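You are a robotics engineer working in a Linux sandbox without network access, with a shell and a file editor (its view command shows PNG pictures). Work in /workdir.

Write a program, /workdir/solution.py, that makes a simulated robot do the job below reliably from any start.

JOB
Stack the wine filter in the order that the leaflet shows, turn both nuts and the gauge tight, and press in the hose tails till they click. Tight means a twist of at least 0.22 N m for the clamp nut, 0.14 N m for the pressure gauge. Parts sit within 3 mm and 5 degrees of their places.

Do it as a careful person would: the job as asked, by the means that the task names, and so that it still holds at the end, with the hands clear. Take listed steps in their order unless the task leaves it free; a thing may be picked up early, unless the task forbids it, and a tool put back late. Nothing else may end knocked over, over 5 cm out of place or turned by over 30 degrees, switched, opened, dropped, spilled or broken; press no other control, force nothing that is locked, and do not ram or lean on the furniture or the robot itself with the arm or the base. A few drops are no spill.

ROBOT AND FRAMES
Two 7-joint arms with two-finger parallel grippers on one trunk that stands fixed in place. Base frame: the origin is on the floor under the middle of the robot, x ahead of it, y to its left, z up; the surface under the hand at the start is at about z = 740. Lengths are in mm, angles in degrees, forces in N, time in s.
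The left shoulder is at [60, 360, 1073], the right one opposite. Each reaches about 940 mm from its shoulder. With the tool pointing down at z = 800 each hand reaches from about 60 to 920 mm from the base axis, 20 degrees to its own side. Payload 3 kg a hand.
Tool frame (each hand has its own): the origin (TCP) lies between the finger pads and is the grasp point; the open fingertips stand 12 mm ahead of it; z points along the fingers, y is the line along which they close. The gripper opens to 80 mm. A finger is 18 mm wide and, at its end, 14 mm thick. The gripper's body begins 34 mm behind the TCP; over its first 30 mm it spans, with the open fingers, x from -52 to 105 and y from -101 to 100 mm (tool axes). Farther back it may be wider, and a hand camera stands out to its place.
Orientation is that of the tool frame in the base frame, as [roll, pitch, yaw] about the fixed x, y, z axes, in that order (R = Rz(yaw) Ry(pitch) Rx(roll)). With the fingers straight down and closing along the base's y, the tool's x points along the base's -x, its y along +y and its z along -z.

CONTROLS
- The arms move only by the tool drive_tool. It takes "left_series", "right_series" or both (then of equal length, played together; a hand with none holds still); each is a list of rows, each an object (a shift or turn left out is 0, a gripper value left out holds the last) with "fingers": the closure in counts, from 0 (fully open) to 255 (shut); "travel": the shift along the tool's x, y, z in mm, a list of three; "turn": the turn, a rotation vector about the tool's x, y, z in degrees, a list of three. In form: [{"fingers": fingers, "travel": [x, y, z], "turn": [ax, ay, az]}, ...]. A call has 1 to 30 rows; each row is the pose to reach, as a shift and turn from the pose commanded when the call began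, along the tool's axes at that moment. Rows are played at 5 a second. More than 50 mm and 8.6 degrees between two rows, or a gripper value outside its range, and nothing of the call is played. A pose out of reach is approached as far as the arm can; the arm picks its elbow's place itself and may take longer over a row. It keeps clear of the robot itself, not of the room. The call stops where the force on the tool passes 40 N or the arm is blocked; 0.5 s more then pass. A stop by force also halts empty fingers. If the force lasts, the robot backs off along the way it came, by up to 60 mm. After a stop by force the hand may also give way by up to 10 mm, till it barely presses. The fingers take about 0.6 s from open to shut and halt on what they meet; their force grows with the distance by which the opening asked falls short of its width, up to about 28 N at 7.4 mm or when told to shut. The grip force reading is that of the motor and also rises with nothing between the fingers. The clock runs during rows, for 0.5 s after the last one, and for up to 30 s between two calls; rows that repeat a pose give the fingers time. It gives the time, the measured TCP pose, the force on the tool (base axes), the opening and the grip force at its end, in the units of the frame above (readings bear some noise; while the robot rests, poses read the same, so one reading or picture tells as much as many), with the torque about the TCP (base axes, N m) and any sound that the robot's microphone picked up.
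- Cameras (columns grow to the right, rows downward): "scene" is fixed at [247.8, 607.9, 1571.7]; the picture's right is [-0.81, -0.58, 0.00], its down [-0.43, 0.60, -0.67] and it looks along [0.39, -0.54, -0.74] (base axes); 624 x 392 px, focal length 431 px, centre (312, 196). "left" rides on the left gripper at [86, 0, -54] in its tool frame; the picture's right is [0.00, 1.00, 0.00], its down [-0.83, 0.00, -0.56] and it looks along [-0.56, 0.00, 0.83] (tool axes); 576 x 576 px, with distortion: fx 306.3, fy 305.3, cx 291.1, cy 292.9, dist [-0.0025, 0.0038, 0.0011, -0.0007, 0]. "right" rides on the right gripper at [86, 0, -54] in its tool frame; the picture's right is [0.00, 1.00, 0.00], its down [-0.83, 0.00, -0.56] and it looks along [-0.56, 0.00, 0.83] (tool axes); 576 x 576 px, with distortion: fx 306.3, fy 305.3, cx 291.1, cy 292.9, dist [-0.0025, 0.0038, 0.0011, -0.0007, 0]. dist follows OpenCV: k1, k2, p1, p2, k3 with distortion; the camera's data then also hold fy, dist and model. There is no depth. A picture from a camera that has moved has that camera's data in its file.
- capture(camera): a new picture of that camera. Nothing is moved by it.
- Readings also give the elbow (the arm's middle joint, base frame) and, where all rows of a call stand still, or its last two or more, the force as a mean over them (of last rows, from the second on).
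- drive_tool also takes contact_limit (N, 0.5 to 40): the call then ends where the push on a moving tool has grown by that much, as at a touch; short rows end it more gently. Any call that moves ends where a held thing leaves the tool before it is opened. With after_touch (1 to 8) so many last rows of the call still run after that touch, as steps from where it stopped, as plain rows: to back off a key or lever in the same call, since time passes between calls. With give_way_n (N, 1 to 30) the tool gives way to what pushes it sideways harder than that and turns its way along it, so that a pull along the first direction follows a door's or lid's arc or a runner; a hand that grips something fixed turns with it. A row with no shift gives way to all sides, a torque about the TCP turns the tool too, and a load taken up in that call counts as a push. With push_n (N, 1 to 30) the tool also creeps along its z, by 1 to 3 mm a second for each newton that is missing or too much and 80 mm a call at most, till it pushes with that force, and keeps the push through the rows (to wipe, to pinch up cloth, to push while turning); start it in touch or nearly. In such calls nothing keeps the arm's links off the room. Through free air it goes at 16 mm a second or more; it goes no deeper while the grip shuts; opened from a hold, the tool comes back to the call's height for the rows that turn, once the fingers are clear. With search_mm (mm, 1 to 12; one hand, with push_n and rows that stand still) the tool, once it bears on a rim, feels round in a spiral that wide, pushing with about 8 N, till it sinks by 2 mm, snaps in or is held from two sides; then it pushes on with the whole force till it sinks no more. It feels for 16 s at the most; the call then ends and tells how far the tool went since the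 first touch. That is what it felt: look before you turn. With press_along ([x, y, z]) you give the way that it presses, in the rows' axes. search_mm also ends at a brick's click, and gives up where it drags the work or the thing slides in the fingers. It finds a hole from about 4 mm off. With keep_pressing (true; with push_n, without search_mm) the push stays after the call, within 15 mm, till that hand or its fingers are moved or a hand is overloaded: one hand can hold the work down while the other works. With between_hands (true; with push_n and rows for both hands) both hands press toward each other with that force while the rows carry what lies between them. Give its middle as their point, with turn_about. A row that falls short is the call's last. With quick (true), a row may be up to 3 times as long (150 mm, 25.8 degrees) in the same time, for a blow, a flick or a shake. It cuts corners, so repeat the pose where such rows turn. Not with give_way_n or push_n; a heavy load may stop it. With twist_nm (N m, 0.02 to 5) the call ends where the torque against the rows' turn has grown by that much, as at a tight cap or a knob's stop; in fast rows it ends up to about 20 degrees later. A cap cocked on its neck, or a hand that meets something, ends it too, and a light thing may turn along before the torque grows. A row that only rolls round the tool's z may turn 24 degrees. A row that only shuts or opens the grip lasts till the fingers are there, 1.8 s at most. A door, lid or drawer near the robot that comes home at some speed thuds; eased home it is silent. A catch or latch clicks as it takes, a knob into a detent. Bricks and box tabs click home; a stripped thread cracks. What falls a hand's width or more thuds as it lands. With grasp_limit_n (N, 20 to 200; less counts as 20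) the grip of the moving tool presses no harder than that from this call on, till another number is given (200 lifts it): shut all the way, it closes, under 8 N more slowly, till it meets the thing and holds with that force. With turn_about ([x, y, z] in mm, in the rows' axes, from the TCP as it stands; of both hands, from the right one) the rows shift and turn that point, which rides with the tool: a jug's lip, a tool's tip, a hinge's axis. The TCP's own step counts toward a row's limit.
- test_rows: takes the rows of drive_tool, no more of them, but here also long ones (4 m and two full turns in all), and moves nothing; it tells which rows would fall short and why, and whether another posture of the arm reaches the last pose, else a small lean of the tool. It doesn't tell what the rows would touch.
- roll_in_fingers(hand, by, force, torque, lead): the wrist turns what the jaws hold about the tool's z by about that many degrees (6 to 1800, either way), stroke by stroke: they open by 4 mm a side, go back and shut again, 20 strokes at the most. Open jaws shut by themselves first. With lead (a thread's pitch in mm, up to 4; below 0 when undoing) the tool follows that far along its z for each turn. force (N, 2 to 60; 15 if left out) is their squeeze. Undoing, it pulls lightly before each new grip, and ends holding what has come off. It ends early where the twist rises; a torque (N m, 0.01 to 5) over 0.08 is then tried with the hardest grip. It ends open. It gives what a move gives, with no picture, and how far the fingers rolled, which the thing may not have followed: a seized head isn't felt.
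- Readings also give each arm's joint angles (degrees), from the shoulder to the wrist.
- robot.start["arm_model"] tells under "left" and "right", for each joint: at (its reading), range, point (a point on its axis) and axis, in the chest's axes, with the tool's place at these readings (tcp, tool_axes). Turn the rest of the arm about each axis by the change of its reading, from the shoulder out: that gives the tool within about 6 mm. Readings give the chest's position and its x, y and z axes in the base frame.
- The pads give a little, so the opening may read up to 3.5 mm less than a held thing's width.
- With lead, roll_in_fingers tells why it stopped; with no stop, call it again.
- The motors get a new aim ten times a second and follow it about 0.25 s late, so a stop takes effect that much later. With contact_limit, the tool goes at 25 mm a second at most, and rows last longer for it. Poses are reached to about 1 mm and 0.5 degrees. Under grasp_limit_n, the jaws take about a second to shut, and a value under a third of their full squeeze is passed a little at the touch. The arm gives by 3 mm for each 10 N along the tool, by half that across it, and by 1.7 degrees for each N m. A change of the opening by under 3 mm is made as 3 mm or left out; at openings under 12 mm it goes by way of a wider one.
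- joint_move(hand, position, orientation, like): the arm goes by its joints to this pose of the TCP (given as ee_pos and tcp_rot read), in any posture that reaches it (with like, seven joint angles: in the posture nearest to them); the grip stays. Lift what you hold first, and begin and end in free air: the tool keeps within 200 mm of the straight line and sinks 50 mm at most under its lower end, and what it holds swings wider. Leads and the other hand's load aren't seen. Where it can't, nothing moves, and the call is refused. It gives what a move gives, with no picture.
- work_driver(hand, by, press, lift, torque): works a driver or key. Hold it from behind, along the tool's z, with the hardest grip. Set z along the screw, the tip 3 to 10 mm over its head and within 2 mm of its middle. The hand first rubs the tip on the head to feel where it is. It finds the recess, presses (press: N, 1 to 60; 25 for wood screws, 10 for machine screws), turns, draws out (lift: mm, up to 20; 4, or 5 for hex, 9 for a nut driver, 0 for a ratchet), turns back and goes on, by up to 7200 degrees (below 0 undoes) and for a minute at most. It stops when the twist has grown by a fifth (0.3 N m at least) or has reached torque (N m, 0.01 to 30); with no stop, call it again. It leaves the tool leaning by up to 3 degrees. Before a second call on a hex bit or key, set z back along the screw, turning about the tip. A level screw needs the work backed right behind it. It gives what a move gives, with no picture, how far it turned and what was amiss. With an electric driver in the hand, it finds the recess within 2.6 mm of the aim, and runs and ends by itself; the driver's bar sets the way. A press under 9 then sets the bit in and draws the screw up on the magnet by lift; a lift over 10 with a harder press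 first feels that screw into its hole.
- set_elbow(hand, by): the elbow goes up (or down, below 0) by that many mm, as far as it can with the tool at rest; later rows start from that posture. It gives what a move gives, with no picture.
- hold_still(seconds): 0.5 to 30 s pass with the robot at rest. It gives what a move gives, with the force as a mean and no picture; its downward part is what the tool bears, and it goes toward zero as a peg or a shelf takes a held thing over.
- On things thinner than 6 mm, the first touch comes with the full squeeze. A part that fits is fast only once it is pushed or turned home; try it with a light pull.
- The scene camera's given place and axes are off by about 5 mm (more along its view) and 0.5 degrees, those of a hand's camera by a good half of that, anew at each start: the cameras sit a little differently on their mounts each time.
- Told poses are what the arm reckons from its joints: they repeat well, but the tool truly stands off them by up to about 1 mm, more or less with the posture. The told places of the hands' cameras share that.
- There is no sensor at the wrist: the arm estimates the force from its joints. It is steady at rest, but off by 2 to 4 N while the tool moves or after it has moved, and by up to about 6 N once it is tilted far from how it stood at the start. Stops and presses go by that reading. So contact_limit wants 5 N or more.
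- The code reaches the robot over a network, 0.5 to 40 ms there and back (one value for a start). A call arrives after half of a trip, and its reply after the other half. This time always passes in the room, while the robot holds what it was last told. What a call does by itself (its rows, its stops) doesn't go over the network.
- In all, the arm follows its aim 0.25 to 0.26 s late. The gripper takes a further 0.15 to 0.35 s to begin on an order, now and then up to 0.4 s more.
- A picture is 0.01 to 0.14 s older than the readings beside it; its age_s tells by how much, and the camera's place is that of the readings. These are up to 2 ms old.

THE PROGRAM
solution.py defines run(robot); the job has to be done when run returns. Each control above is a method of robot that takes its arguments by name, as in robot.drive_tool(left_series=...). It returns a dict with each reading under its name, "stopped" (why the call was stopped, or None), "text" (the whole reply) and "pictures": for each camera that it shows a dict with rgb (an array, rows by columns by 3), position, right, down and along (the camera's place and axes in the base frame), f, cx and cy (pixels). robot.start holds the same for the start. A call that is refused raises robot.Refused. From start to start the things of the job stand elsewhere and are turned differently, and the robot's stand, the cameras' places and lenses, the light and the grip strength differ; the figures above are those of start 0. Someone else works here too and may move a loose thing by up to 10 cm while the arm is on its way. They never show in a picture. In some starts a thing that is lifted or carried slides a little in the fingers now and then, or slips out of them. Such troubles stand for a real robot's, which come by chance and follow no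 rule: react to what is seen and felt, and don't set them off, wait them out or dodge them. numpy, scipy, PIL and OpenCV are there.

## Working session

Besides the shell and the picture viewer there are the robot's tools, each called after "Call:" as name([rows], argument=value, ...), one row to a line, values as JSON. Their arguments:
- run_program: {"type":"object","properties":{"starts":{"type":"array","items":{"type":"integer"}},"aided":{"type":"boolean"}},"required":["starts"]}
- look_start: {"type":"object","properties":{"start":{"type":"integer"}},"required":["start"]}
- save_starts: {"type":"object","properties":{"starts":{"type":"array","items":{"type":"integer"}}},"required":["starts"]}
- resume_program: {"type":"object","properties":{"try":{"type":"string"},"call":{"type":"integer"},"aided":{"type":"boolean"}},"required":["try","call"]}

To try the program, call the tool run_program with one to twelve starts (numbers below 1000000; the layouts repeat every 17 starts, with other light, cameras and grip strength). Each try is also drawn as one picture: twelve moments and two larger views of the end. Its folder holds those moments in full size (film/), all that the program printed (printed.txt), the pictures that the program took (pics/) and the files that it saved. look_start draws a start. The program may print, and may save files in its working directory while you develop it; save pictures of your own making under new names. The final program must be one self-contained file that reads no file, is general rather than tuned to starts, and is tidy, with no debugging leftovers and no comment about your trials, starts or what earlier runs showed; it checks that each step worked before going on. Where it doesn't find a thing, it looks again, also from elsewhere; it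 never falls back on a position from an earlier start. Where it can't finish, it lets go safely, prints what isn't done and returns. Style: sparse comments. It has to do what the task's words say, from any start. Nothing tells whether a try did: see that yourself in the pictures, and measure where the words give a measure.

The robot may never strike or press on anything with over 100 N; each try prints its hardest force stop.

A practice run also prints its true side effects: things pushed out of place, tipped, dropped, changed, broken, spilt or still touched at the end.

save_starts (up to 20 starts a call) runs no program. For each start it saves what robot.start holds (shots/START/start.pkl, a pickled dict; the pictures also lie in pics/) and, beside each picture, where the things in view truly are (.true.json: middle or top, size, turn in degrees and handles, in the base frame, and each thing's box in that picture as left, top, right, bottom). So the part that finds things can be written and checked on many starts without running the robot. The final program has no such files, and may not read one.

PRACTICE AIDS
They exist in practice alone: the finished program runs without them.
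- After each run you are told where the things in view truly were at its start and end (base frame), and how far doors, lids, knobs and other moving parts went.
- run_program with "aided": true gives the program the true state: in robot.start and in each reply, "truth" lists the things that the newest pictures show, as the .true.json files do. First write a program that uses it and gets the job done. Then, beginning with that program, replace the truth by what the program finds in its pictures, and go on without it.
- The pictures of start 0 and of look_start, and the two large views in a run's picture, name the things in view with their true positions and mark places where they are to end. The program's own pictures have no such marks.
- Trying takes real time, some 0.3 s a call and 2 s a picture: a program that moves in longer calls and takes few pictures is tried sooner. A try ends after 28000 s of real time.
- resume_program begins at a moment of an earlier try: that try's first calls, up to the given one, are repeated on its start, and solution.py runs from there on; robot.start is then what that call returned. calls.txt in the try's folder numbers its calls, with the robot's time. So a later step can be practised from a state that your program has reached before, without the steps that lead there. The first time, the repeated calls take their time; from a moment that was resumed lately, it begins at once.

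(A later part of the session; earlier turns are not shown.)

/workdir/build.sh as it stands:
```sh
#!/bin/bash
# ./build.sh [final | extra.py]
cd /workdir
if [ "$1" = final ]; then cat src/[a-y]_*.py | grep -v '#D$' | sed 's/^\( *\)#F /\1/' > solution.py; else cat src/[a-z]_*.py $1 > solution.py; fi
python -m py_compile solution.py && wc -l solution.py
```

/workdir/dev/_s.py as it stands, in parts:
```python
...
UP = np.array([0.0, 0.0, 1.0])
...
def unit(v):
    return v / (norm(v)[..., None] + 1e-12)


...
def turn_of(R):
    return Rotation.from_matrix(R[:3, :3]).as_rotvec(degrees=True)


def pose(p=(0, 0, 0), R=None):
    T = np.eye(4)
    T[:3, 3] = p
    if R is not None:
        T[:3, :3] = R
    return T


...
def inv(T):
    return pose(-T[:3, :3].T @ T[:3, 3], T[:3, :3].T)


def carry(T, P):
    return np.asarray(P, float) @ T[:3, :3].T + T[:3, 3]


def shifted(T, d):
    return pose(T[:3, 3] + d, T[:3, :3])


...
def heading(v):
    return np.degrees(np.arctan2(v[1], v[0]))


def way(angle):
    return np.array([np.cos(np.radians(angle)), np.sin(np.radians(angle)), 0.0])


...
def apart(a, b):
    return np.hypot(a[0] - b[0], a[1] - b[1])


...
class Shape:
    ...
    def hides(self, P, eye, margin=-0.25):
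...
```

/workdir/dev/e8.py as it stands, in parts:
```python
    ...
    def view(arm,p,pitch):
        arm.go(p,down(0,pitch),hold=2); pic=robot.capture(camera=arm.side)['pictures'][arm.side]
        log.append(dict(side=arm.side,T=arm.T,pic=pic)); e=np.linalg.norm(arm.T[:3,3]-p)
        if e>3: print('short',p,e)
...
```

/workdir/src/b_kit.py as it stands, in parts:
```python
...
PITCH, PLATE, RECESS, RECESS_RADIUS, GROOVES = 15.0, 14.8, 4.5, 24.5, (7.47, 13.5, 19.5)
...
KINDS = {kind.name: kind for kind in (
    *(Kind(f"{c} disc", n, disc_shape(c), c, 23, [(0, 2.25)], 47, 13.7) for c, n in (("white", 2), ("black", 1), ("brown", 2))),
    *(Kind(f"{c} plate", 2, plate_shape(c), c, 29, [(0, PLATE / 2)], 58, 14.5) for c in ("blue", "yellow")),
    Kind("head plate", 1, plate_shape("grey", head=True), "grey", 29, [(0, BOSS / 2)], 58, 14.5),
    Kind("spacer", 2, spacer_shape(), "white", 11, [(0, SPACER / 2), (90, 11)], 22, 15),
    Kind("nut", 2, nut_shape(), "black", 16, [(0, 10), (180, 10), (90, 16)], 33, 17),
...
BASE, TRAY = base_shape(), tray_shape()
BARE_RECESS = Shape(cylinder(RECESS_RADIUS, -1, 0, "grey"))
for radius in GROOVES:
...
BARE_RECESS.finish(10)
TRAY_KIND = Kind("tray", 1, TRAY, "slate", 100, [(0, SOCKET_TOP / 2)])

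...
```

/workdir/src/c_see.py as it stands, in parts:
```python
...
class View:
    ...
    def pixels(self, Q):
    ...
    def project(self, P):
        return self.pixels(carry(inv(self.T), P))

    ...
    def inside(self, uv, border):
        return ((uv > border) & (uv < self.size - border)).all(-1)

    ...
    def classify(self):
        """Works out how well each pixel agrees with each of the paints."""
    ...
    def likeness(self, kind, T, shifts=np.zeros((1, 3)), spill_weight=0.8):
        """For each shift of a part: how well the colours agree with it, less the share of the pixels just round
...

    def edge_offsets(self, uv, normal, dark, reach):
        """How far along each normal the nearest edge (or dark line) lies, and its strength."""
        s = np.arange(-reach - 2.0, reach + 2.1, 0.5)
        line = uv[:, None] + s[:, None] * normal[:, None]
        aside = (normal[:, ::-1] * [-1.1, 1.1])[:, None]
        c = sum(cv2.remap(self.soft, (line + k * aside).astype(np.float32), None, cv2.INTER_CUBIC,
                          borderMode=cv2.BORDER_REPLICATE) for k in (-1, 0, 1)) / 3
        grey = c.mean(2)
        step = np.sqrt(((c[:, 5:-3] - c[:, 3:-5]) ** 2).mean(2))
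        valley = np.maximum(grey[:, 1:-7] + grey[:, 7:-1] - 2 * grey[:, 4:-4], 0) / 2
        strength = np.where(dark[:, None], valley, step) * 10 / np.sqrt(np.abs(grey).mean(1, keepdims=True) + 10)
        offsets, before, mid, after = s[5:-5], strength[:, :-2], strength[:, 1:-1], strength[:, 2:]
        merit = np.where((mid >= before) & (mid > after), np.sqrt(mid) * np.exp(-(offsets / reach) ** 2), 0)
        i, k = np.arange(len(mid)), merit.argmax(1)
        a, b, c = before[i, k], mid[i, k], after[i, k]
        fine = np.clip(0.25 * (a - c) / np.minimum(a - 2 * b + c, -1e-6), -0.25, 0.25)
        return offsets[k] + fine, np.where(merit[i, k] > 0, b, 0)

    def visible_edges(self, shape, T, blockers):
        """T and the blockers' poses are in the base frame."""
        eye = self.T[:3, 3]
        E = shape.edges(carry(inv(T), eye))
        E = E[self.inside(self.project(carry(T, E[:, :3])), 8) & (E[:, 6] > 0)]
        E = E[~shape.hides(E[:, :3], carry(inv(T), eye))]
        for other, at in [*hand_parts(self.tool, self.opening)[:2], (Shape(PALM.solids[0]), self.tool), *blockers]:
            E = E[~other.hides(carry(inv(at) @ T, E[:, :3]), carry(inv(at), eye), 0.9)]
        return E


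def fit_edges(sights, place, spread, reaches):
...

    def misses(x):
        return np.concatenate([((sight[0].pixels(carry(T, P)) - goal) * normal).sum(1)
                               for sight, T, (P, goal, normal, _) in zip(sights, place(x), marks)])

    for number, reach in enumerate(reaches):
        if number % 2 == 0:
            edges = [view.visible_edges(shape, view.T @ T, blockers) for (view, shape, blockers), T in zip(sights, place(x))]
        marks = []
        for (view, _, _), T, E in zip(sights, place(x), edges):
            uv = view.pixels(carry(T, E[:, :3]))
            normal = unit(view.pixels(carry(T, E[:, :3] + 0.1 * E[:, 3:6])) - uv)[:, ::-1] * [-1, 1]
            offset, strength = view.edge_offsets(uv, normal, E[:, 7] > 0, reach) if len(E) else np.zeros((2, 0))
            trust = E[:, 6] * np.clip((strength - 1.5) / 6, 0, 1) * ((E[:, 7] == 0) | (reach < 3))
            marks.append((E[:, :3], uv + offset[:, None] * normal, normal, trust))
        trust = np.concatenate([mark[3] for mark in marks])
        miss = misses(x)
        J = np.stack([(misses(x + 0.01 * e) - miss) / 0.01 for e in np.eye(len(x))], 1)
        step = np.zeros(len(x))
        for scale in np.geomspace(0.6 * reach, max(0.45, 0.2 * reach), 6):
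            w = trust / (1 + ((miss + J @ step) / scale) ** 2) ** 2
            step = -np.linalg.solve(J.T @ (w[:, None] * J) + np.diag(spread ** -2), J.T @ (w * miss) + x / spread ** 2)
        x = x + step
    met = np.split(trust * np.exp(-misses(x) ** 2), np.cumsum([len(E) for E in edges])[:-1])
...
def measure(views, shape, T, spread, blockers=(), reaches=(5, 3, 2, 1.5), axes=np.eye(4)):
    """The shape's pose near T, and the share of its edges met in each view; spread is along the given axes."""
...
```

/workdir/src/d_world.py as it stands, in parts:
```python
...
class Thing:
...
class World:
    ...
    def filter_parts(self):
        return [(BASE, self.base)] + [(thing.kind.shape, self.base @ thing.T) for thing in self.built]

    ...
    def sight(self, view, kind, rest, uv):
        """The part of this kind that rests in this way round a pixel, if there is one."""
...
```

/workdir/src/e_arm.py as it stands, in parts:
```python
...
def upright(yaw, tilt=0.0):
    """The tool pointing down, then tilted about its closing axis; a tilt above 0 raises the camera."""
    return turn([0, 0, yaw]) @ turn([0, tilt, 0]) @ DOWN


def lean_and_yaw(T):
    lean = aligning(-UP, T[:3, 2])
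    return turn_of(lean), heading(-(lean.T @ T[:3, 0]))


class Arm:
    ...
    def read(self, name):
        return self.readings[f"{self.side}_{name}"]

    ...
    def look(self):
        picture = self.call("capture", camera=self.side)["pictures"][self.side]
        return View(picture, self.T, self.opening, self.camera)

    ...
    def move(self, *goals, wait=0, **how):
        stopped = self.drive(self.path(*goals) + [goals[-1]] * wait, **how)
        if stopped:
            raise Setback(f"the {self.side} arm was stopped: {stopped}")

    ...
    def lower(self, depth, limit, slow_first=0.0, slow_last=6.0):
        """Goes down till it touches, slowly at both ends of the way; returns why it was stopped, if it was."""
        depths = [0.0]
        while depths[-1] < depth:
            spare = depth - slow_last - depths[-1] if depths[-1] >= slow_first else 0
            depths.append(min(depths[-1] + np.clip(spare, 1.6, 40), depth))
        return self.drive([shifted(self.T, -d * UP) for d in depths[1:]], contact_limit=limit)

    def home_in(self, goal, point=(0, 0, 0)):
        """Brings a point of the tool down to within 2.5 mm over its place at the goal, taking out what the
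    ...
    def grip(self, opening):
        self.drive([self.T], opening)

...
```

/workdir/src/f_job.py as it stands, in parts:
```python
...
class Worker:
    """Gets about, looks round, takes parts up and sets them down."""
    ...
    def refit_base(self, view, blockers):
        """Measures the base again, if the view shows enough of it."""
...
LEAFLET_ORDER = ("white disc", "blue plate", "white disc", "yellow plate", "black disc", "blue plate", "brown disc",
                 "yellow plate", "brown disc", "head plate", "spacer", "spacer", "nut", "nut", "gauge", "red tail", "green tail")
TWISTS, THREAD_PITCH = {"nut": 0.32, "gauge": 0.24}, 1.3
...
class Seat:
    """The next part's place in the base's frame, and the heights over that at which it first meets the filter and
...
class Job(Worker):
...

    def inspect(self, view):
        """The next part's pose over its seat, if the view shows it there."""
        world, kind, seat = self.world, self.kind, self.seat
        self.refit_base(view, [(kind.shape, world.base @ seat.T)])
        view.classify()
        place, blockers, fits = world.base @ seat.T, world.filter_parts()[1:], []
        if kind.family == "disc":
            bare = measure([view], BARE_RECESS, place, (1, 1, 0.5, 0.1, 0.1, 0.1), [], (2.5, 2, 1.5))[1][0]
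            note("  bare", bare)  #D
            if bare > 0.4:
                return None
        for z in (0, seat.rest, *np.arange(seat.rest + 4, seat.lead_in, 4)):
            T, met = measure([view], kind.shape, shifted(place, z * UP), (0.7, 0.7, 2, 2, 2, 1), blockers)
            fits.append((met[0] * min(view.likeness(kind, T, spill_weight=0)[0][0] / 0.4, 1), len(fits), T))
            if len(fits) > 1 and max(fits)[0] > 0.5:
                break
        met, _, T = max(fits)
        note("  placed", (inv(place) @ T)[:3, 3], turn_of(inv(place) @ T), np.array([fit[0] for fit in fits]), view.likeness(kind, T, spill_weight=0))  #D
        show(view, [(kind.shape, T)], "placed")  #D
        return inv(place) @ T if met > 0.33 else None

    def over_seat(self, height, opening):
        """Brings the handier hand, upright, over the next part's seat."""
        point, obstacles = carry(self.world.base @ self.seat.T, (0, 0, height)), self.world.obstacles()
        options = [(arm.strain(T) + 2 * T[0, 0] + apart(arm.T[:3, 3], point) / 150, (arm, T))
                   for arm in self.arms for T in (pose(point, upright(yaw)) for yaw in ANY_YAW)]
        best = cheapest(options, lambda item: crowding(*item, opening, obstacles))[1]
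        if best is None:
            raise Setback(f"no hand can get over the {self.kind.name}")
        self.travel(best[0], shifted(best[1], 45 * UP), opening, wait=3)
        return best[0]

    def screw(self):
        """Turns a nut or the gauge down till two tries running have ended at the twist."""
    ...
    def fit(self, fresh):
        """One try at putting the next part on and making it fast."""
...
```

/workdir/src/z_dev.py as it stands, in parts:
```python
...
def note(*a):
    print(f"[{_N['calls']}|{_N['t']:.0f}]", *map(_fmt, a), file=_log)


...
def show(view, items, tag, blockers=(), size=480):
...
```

View /workdir/view/a.png

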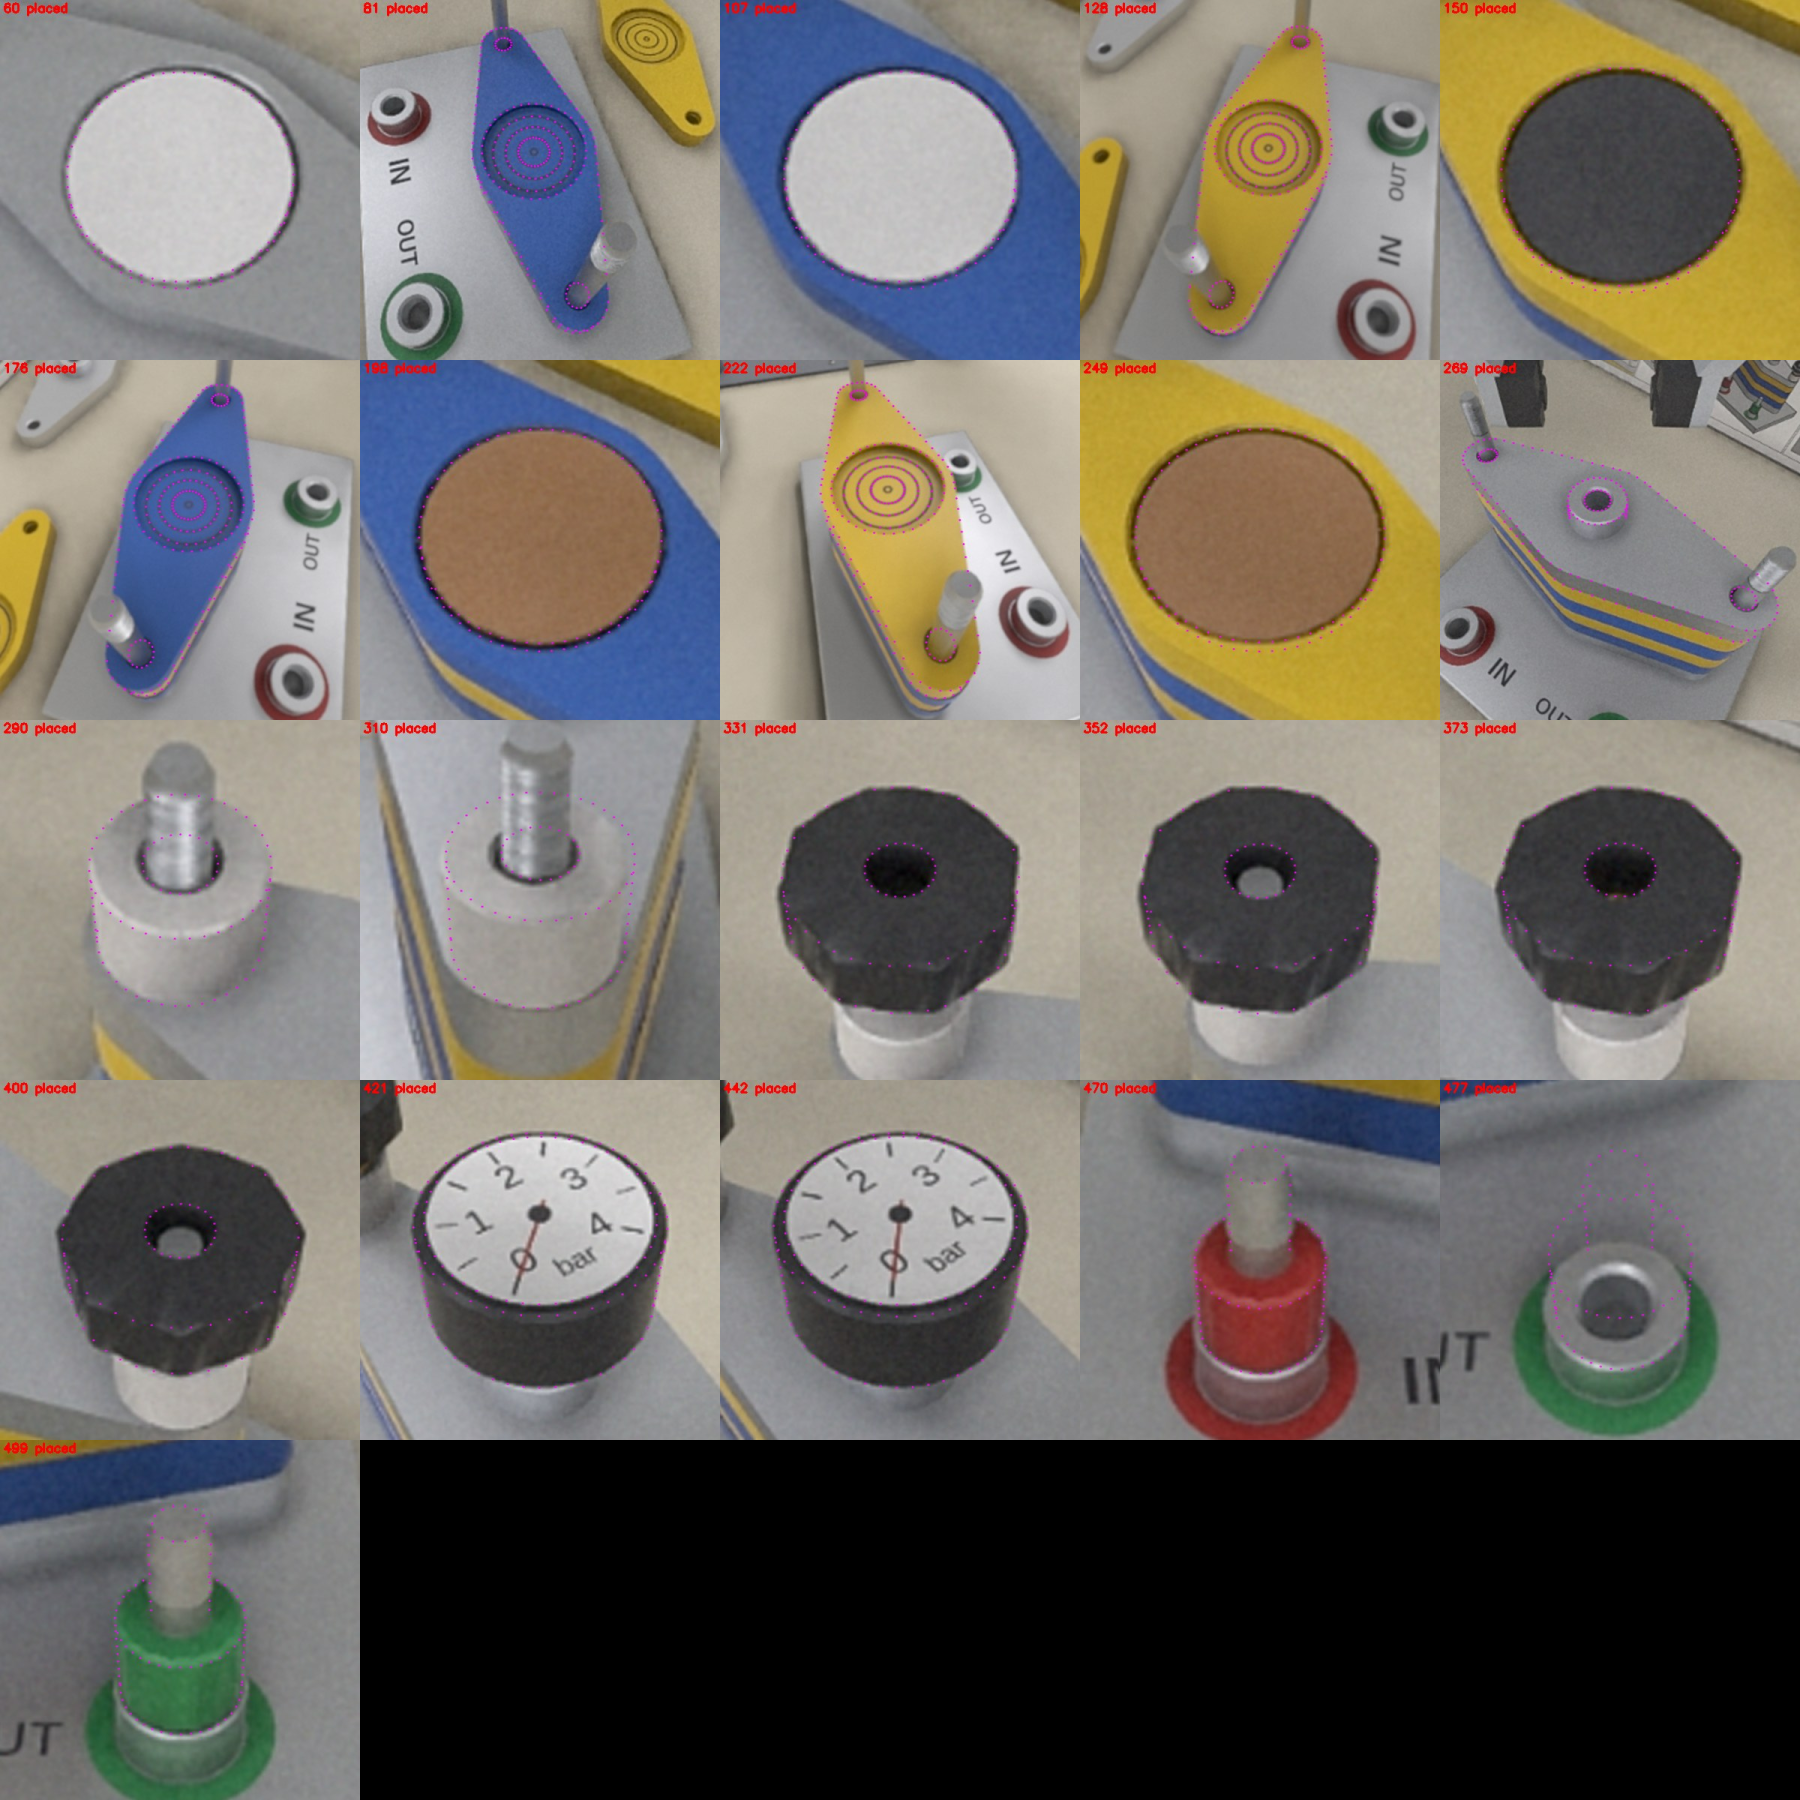

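```bash
cd /workdir; python - <<'E'
p='src/c_see.py'; s=open(p).read()
a=s.index('    def edge_offsets'); b=s.index('    def visible_edges')
s=s[:a]+'''    def match(self, E, T, reach):
        """For the edge points E of a shape at T in the camera's frame: the nearest edges (or dark lines) in the
        picture, the normals there and how far each is to be trusted."""
        uv, dark = self.pixels(carry(T, E[:, :3])), E[:, 7] > 0
        if not len(E):
            return uv, uv, np.zeros(0)
        normal = unit(self.pixels(carry(T, E[:, :3] + 0.1 * E[:, 3:6])) - uv)[:, ::-1] * [-1, 1]
        s = np.arange(-reach - 2.0, reach + 2.1, 0.5)
        line = uv[:, None] + s[:, None] * normal[:, None]
        aside = (normal[:, ::-1] * [-1.1, 1.1])[:, None]
        c = sum(cv2.remap(self.soft, (line + k * aside).astype(np.float32), None, cv2.INTER_CUBIC,
                          borderMode=cv2.BORDER_REPLICATE) for k in (-1, 0, 1)) / 3
        grey = c.mean(2)
        step = np.sqrt(((c[:, 5:-3] - c[:, 3:-5]) ** 2).mean(2))
        valley = np.maximum(grey[:, 1:-7] + grey[:, 7:-1] - 2 * grey[:, 4:-4], 0) / 2
        strength = np.where(dark[:, None], valley, step) * 10 / np.sqrt(np.abs(grey).mean(1, keepdims=True) + 10)
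        offsets, before, mid, after = s[5:-5], strength[:, :-2], strength[:, 1:-1], strength[:, 2:]
        merit = np.where((mid >= before) & (mid > after), np.sqrt(mid) * np.exp(-(offsets / reach) ** 2), 0)
        i, k = np.arange(len(mid)), merit.argmax(1)
        a, b, c = before[i, k], mid[i, k], after[i, k]
        offset = offsets[k] + np.clip(0.25 * (a - c) / np.minimum(a - 2 * b + c, -1e-6), -0.25, 0.25)
        trust = E[:, 6] * np.clip((b - 1.5) / 6, 0, 1) * (merit[i, k] > 0) * (~dark | (reach < 3))
        return uv + offset[:, None] * normal, normal, trust

    def shows_through(self, shape, T, behind):
        """The share that is seen of the edges that a shape at T would hide."""
        eye, seen, count = carry(inv(T), self.T[:3, 3]), 0.0, 0.0
        for i, (other, at) in enumerate(behind):
            E = self.visible_edges(other, at, behind[:i] + behind[i + 1:])
            E = E[shape.hides(carry(inv(T) @ at, E[:, :3]), eye, -1.5)]
            seen, count = seen + self.match(E, inv(self.T) @ at, 2)[2].sum(), count + E[:, 6].sum()
        return seen / max(count, 8)

'''+s[b:]
old=s[s.index("        marks = []\n"):s.index("        trust = np.concatenate([mark[3]")]
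s=s.replace(old,"        marks = [(E[:, :3], *sight[0].match(E, T, reach)) for sight, T, E in zip(sights, place(x), edges)]\n")
open(p,'w').write(s)

p='src/b_kit.py'; s=open(p).read()
a=s.index('BARE_RECESS = '); b=s.index('TRAY_KIND')
s=s[:a]+s[b:]
open(p,'w').write(s)

p='src/f_job.py'; s=open(p).read()
a=s.index('    def inspect'); b=s.index('    def over_seat')
s=s[:a]+'''    def inspect(self, view):
        """The next part's pose over its seat, if the view shows it there."""
        world, kind, seat = self.world, self.kind, self.seat
        self.refit_base(view, [(kind.shape, world.base @ seat.T)])
        view.classify()
        place, parts, fits = world.base @ seat.T, world.filter_parts(), []
        for z in (0, seat.rest, *np.arange(seat.rest + 4, seat.lead_in, 4)):
            T, met = measure([view], kind.shape, shifted(place, z * UP), (0.7, 0.7, 2, 2, 2, 1), parts[1:])
            fits.append((met[0] * min(view.likeness(kind, T, spill_weight=0)[0][0] / 0.5, 1), len(fits), T))
            if len(fits) > 1 and max(fits)[0] > 0.5:
                break
        met, _, T = max(fits)
        through = view.shows_through(kind.shape, T, parts)
        note("  placed", kind.name, (inv(place) @ T)[:3, 3], turn_of(inv(place) @ T), np.array([fit[0] for fit in fits[:4]]), met, "through", through, view.likeness(kind, T, spill_weight=0)[0])  #D
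        show(view, [(kind.shape, T)], "placed")  #D
        probe_next(self, view)  #D
        return inv(place) @ T if met > 0.2 + through / 2 and through < 0.5 else None

    def settle_disc(self, arm, tool):
        """Sweeps the fingertips inward just over the plate, from two sides, so that a disc on the recess's rim drops in."""
        centre = carry(self.world.base @ self.seat.T, (0, 0, RECESS + 12))
        across = heading(self.world.base[:3, 1])
        across += 180 * round((lean_and_yaw(tool)[1] - across) / 180)
        for yaw in sorted((across - 40, across + 40), key=lambda yaw: abs(yaw - lean_and_yaw(tool)[1])):
            T = pose(centre, upright(yaw))
            arm.move(shifted(arm.T, 10 * UP), shifted(T, 10 * UP), opening=62)
            arm.home_in(shifted(T, 2 * UP))
            arm.lower(arm.T[2, 3] - centre[2] + 2, 5)
            note("  settle", arm.T[:3, 3] - centre)  #D
            arm.grip(45)
            arm.grip(56)

'''+s[b:]
open(p,'w').write(s)

p='src/z_dev.py'; s=open(p).read()
s+='''


def probe_next(job, view):
    w = job.world; n = len(w.built) + 1
    if n >= len(LEAFLET_ORDER) or job.kind.family in TWISTS and False: return
    w.built.append(Thing(job.kind, job.seat.T))
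    kind = KINDS[LEAFLET_ORDER[n]]; seat = Seat(w, kind); place = w.base @ seat.T; parts = w.filter_parts(); fits = []
    if view.inside(view.project(place[:3, 3]), 60):
        for z in (0, seat.rest, *np.arange(seat.rest + 4, seat.lead_in, 4)):
            T, met = measure([view], kind.shape, shifted(place, z * UP), (0.7, 0.7, 2, 2, 2, 1), parts[1:])
            fits.append((met[0] * min(view.likeness(kind, T, spill_weight=0)[0][0] / 0.5, 1), len(fits), T))
        met, _, T = max(fits)
        note("  absent", kind.name, met, "through", view.shows_through(kind.shape, T, parts), view.likeness(kind, T, spill_weight=0)[0])
    w.built.pop()
'''
open(p,'w').write(s)
E
cat > dev/x_disc.py <<'E'


def _no_screw(self):
    kind, seat = self.kind, self.seat
    arm = self.over_seat(kind.grip + seat.rest, kind.width + 16)
    return None if self.inspect(arm.look()) is None else np.eye(4)
Job.screw = _no_screw


def inject(job):
    if job.kind.family != "disc": return np.zeros(3)
    n = job.world.count("disc")
    d = [1.3, 1.8, 1.5, 2.5, 3.2][n] * way([0, 90, 200, 300, 130][n])
    note("  INJECT", d)
    return d

_let_go = Worker.let_go
def _let_go2(self):
    load = self.load
    _let_go(self)
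    if load.kind.family == "disc" and apart(load.arm.T[:3, 3], self.world.base[:3, 3]) < 10:
        arm = load.arm; tool = arm.T
        arm.move(shifted(arm.T, 50 * UP), wait=3)
        self.inspect(arm.look())
        arm.move(shifted(tool, 5 * UP))
        self.settle_disc(arm, tool)
Worker.let_go = _let_go2
E
./build.sh dev/x_disc.py; cat dev/S.py; ls runs/021_start0/pics | head -6; cat runs/021_start0/pics/060*.json
```

```text
1710 solution.py
import glob,sys,types
src=''.join(open(f).read() for f in sorted(glob.glob('/workdir/src/[a-z]_*.py')))
open('/workdir/dev/_s.py','w').write(src)
from _s import *; import _s
np.set_printoptions(precision=2,suppress=True,linewidth=170)
000_left.json
000_left.png
000_right.json
000_right.png
000_scene.json
000_scene.pngcat: 'runs/021_start0/pics/060*.json': No such file or directory
```

Call:
run_program(starts=[103,104,107,114])

```text
start 103: the program ran to its end; ended at 880 s after 551 calls; force stops 0; side effects: none; picture: runs/022_start103/film.png
truly, at the start (base frame, mm): white filter disc middle [551.0, -135.0, 759.0], turned -90.0 degrees; blue filter plate middle [405.0, 272.0, 747.0], turned 82.0 degrees; white filter disc middle [614.0, -100.0, 759.0], turned -90.0 degrees; yellow filter plate middle [682.0, 350.0, 747.0], turned -6.0 degrees; black filter disc middle [547.0, -203.0, 759.0], turned -95.0 degrees; blue filter plate middle [693.0, 482.0, 747.0], turned 93.0 degrees; brown filter disc middle [551.0, -69.0, 759.0], turned -89.0 degrees; yellow filter plate middle [493.0, 444.0, 747.0], turned 38.0 degrees; brown filter disc middle [614.0, -170.0, 759.0], turned -90.0 degrees; head plate middle [445.0, 42.0, 753.0], turned -4.0 degrees; spacer middle [716.0, 273.0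, 748.0], turned -46.0 degrees; spacer middle [889.0, -91.0, 748.0], turned -2.0 degrees; clamp nut middle [770.0, 127.0, 750.0], turned -85.0 degrees; clamp nut middle [741.0, 25.0, 750.0], turned -103.0 degrees; pressure gauge middle [710.0, 128.0, 759.0], turned -42.0 degrees; red hose tail middle [604.0, -348.0, 751.0], turned -47.0 degrees
truly, at the end (base frame, mm): blue filter plate middle [641.0, 189.0, 809.0], turned 67.0 degrees; yellow filter plate middle [641.0, 189.0, 824.0], turned 67.0 degrees; blue filter plate middle [641.0, 189.0, 779.0], turned 67.0 degrees; yellow filter plate middle [641.0, 189.0, 794.0], turned 67.0 degrees; head plate middle [641.0, 189.0, 845.0], turned 67.0 degrees; spacer middle [666.0, 249.0, 854.0], turned 19.0 degrees; spacer middle [617.0, 129.0, 854.0], turned 88.0 degrees; clamp nut middle [616.0, 129.0, 879.0], turned -131.0 degrees; clamp nut middle [667.0, 249.0, 879.0], turned -104.0 degrees; pressure gauge middle [641.0, 189.0, 873.0], turned 78.0 degrees; red hose tail middle [602.0, 262.0, 784.0], turned 180.0 degrees; green hose tail middle [561.0, 166.0, 784.0], turned -124.0 degrees
the left arm was stopped: stopped in row 4 (left hand): the held thing left the tool; the commanded pose is now the measured one; looking again
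the left arm was stopped: stopped in row 5 (left hand): the held thing left the tool; the commanded pose is now the measured one; looking again
The filter is assembled.

start 104: the program ran to its end; ended at 229 s after 149 calls; force stops 1, the hardest at 40 N; side effects: none; picture: runs/022_start104/film.png
truly, at the start (base frame, mm): white filter disc middle [601.0, -185.0, 759.0], turned -90.0 degrees; blue filter plate middle [709.0, 541.0, 747.0], turned 162.0 degrees; white filter disc middle [664.0, -150.0, 759.0], turned -90.0 degrees; yellow filter plate middle [783.0, 137.0, 747.0], turned 64.0 degrees; black filter disc middle [601.0, -255.0, 759.0], turned -90.0 degrees; blue filter plate middle [578.0, 340.0, 747.0], turned -158.0 degrees; brown filter disc middle [601.0, -115.0, 759.0], turned -90.0 degrees; yellow filter plate middle [613.0, 692.0, 747.0], turned 172.0 degrees; brown filter disc middle [664.0, -220.0, 759.0], turned -90.0 degrees; head plate middle [597.0, -18.0, 753.0], turned -161.0 degrees; spacer middle [489.0, -251.0, 748.0], turned -34.0 degrees; spacer middle [640.0, -372.0, 748.0], turned 55.0 degrees; clamp nut middle [743.0, -85.0, 755.0], turned 126.0 degrees; clamp nut middle [887.0, -151.0, 750.0], turned -43.0 degrees; pressure gauge middle [883.0, -78.0, 759.0], turned 101.0 degrees; red hose tail middle [778.0, -18.0, 751.0], turned 79.0 degrees
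truly, at the end (base frame, mm): blue filter plate middle [690.0, 137.0, 779.0], turned -113.0 degrees; white filter disc middle [664.0, -150.0, 759.0], turned -90.0 degrees; yellow filter plate middle [783.0, 137.0, 747.0], turned 64.0 degrees; black filter disc middle [601.0, -255.0, 759.0], turned -90.0 degrees; blue filter plate middle [690.0, 137.0, 794.0], turned -113.0 degrees; brown filter disc middle [601.0, -115.0, 759.0], turned -90.0 degrees; yellow filter plate middle [613.0, 692.0, 747.0], turned 172.0 degrees; brown filter disc middle [664.0, -220.0, 759.0], turned -90.0 degrees; head plate middle [597.0, -18.0, 753.0], turned -161.0 degrees; spacer middle [489.0, -251.0, 748.0], turned -34.0 degrees; spacer middle [640.0, -372.0, 748.0], turned 55.0 degrees; clamp nut middle [743.0, -85.0, 755.0], turned 126.0 degrees; clamp nut middle [887.0, -151.0, 750.0], turned -43.0 degrees; pressure gauge middle [883.0, -78.0, 759.0], turned 101.0 degrees; red hose tail middle [778.0, -18.0, 751.0], turned 79.0 degrees; green hose tail middle [668.0, -350.0, 751.0], turned 69.0 degrees
the left arm was stopped: stopped in row 2 (left hand): the force on the tool passed its limit at 40 N (the readings are from after the stop); the commanded pose is now the measured one; looking again
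the blue plate isn't on the filter; looking again
the blue plate isn't down in its place; looking again
the blue plate isn't down in its place; looking again
the blue plate isn't down in its place; looking again
the blue plate isn't down in its place; looking again
the blue plate isn't down in its place; looking again
the blue plate isn't down in its place; looking again
the blue plate isn't down in its place; giving up
Not done: blue plate, white disc, yellow plate, black disc, blue plate, brown disc, yellow plate, brown disc, head plate, spacer, spacer, nut, nut, gauge, red tail, green tail

start 107: the program ran to its end; ended at 250 s after 160 calls; force stops 1, the hardest at 40 N; side effects: none; picture: runs/022_start107/film.png
truly, at the start (base frame, mm): white filter disc middle [600.0, -181.0, 759.0], turned -93.0 degrees; blue filter plate middle [654.0, 489.0, 747.0], turned -19.0 degrees; white filter disc middle [664.0, -150.0, 759.0], turned -90.0 degrees; yellow filter plate middle [806.0, 280.0, 747.0], turned -77.0 degrees; black filter disc middle [594.0, -251.0, 759.0], turned -90.0 degrees; blue filter plate middle [516.0, 356.0, 747.0], turned -15.0 degrees; brown filter disc middle [601.0, -115.0, 759.0], turned -90.0 degrees; yellow filter plate middle [711.0, 698.0, 747.0], turned 35.0 degrees; brown filter disc middle [667.0, -227.0, 759.0], turned -94.0 degrees; head plate middle [788.0, 80.0, 753.0], turned -116.0 degrees; spacer middle [433.0, 25.0, 748.0], turned -19.0 degrees; spacer middle [735.0, -285.0, 753.0], turned 59.0 degrees; clamp nut middle [928.0, -207.0, 750.0], turned 62.0 degrees; clamp nut middle [829.0, -44.0, 750.0], turned 76.0 degrees; pressure gauge middle [840.0, -118.0, 759.0], turned -172.0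 degrees; red hose tail middle [484.0, -194.0, 751.0], turned -31.0 degrees
truly, at the end (base frame, mm): white filter disc middle [639.0, 26.0, 742.0], turned -45.0 degrees; blue filter plate middle [688.0, 134.0, 779.0], turned 66.0 degrees; yellow filter plate middle [806.0, 280.0, 747.0], turned -77.0 degrees; black filter disc middle [594.0, -251.0, 759.0], turned -90.0 degrees; blue filter plate middle [688.0, 135.0, 794.0], turned 66.0 degrees; brown filter disc middle [601.0, -115.0, 759.0], turned -90.0 degrees; yellow filter plate middle [711.0, 698.0, 747.0], turned 35.0 degrees; brown filter disc middle [667.0, -227.0, 759.0], turned -94.0 degrees; head plate middle [788.0, 80.0, 753.0], turned -116.0 degrees; spacer middle [433.0, 25.0, 748.0], turned -19.0 degrees; spacer middle [735.0, -285.0, 753.0], turned 59.0 degrees; clamp nut middle [928.0, -207.0, 750.0], turned 62.0 degrees; clamp nut middle [829.0, -44.0, 750.0], turned 76.0 degrees; pressure gauge middle [840.0, -118.0, 759.0], turned -172.0 degrees; red hose tail middle [484.0, -194.0, 751.0], turned -31.0 degrees; green hose tail middle [698.0, -350.0, 751.0], turned -18.0 degrees
the left arm was stopped: stopped in row 12 (left hand): the held thing left the tool; the commanded pose is now the measured one; looking again
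the left arm was stopped: stopped in row 2 (left hand): the force on the tool passed its limit at 40 N (the readings are from after the stop); the commanded pose is now the measured one; looking again
the blue plate isn't on the filter; looking again
the blue plate isn't down in its place; looking again
the blue plate isn't down in its place; looking again
the blue plate isn't down in its place; looking again
the blue plate isn't down in its place; looking again
the blue plate isn't down in its place; looking again
the blue plate isn't down in its place; looking again
the blue plate isn't down in its place; giving up
Not done: blue plate, white disc, yellow plate, black disc, blue plate, brown disc, yellow plate, brown disc, head plate, spacer, spacer, nut, nut, gauge, red tail, green tail

start 114: the program ran to its end; ended at 216 s after 137 calls; force stops 1, the hardest at 40 N; side effects: none; picture: runs/022_start114/film.png
truly, at the start (base frame, mm): white filter disc middle [551.0, -235.0, 759.0], turned -90.0 degrees; blue filter plate middle [790.0, 528.0, 747.0], turned -150.0 degrees; white filter disc middle [616.0, -203.0, 759.0], turned -88.0 degrees; yellow filter plate middle [729.0, 212.0, 747.0], turned -94.0 degrees; black filter disc middle [548.0, -301.0, 759.0], turned -91.0 degrees; blue filter plate middle [591.0, 328.0, 747.0], turned -57.0 degrees; brown filter disc middle [544.0, -157.0, 759.0], turned -87.0 degrees; yellow filter plate middle [520.0, 567.0, 747.0], turned 55.0 degrees; brown filter disc middle [620.0, -272.0, 759.0], turned -87.0 degrees; head plate middle [417.0, -148.0, 753.0], turned -69.0 degrees; spacer middle [748.0, -396.0, 748.0], turned 118.0 degrees; spacer middle [566.0, -58.0, 748.0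], turned 156.0 degrees; clamp nut middle [903.0, -246.0, 750.0], turned 168.0 degrees; clamp nut middle [838.0, -254.0, 750.0], turned 165.0 degrees; pressure gauge middle [613.0, -407.0, 759.0], turned -86.0 degrees; red hose tail middle [472.0, -361.0, 751.0], turned 174.0 degrees
truly, at the end (base frame, mm): white filter disc middle [551.0, -235.0, 759.0], turned -90.0 degrees; blue filter plate middle [639.0, 99.0, 779.0], turned 108.0 degrees; yellow filter plate middle [729.0, 212.0, 747.0], turned -94.0 degrees; black filter disc middle [548.0, -301.0, 759.0], turned -91.0 degrees; blue filter plate middle [640.0, 98.0, 794.0], turned -72.0 degrees; brown filter disc middle [544.0, -157.0, 759.0], turned -87.0 degrees; yellow filter plate middle [520.0, 567.0, 747.0], turned 55.0 degrees; brown filter disc middle [620.0, -272.0, 759.0], turned -87.0 degrees; head plate middle [417.0, -148.0, 753.0], turned -69.0 degrees; spacer middle [748.0, -396.0, 748.0], turned 118.0 degrees; spacer middle [566.0, -58.0, 748.0], turned 156.0 degrees; clamp nut middle [903.0, -246.0, 750.0], turned 168.0 degrees; clamp nut middle [838.0, -254.0, 750.0], turned 165.0 degrees; pressure gauge middle [613.0, -407.0, 759.0], turned -86.0 degrees; red hose tail middle [472.0, -361.0, 751.0], turned 174.0 degrees; green hose tail middle [755.0, -113.0, 751.0], turned -32.0 degrees
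the right arm was stopped: stopped in row 11 (right hand): the force on the tool passed its limit at 40 N (the readings are from after the stop); the commanded pose is now the measured one; looking again
the blue plate isn't on the filter; looking again
the blue plate isn't down in its place; looking again
the blue plate isn't down in its place; looking again
the blue plate isn't down in its place; looking again
the blue plate isn't down in its place; looking again
the blue plate isn't down in its place; looking again
the blue plate isn't down in its place; looking again
the blue plate isn't down in its place; giving up
Not done: blue plate, white disc, yellow plate, black disc, blue plate, brown disc, yellow plate, brown disc, head plate, spacer, spacer, nut, nut, gauge, red tail, green tail
```

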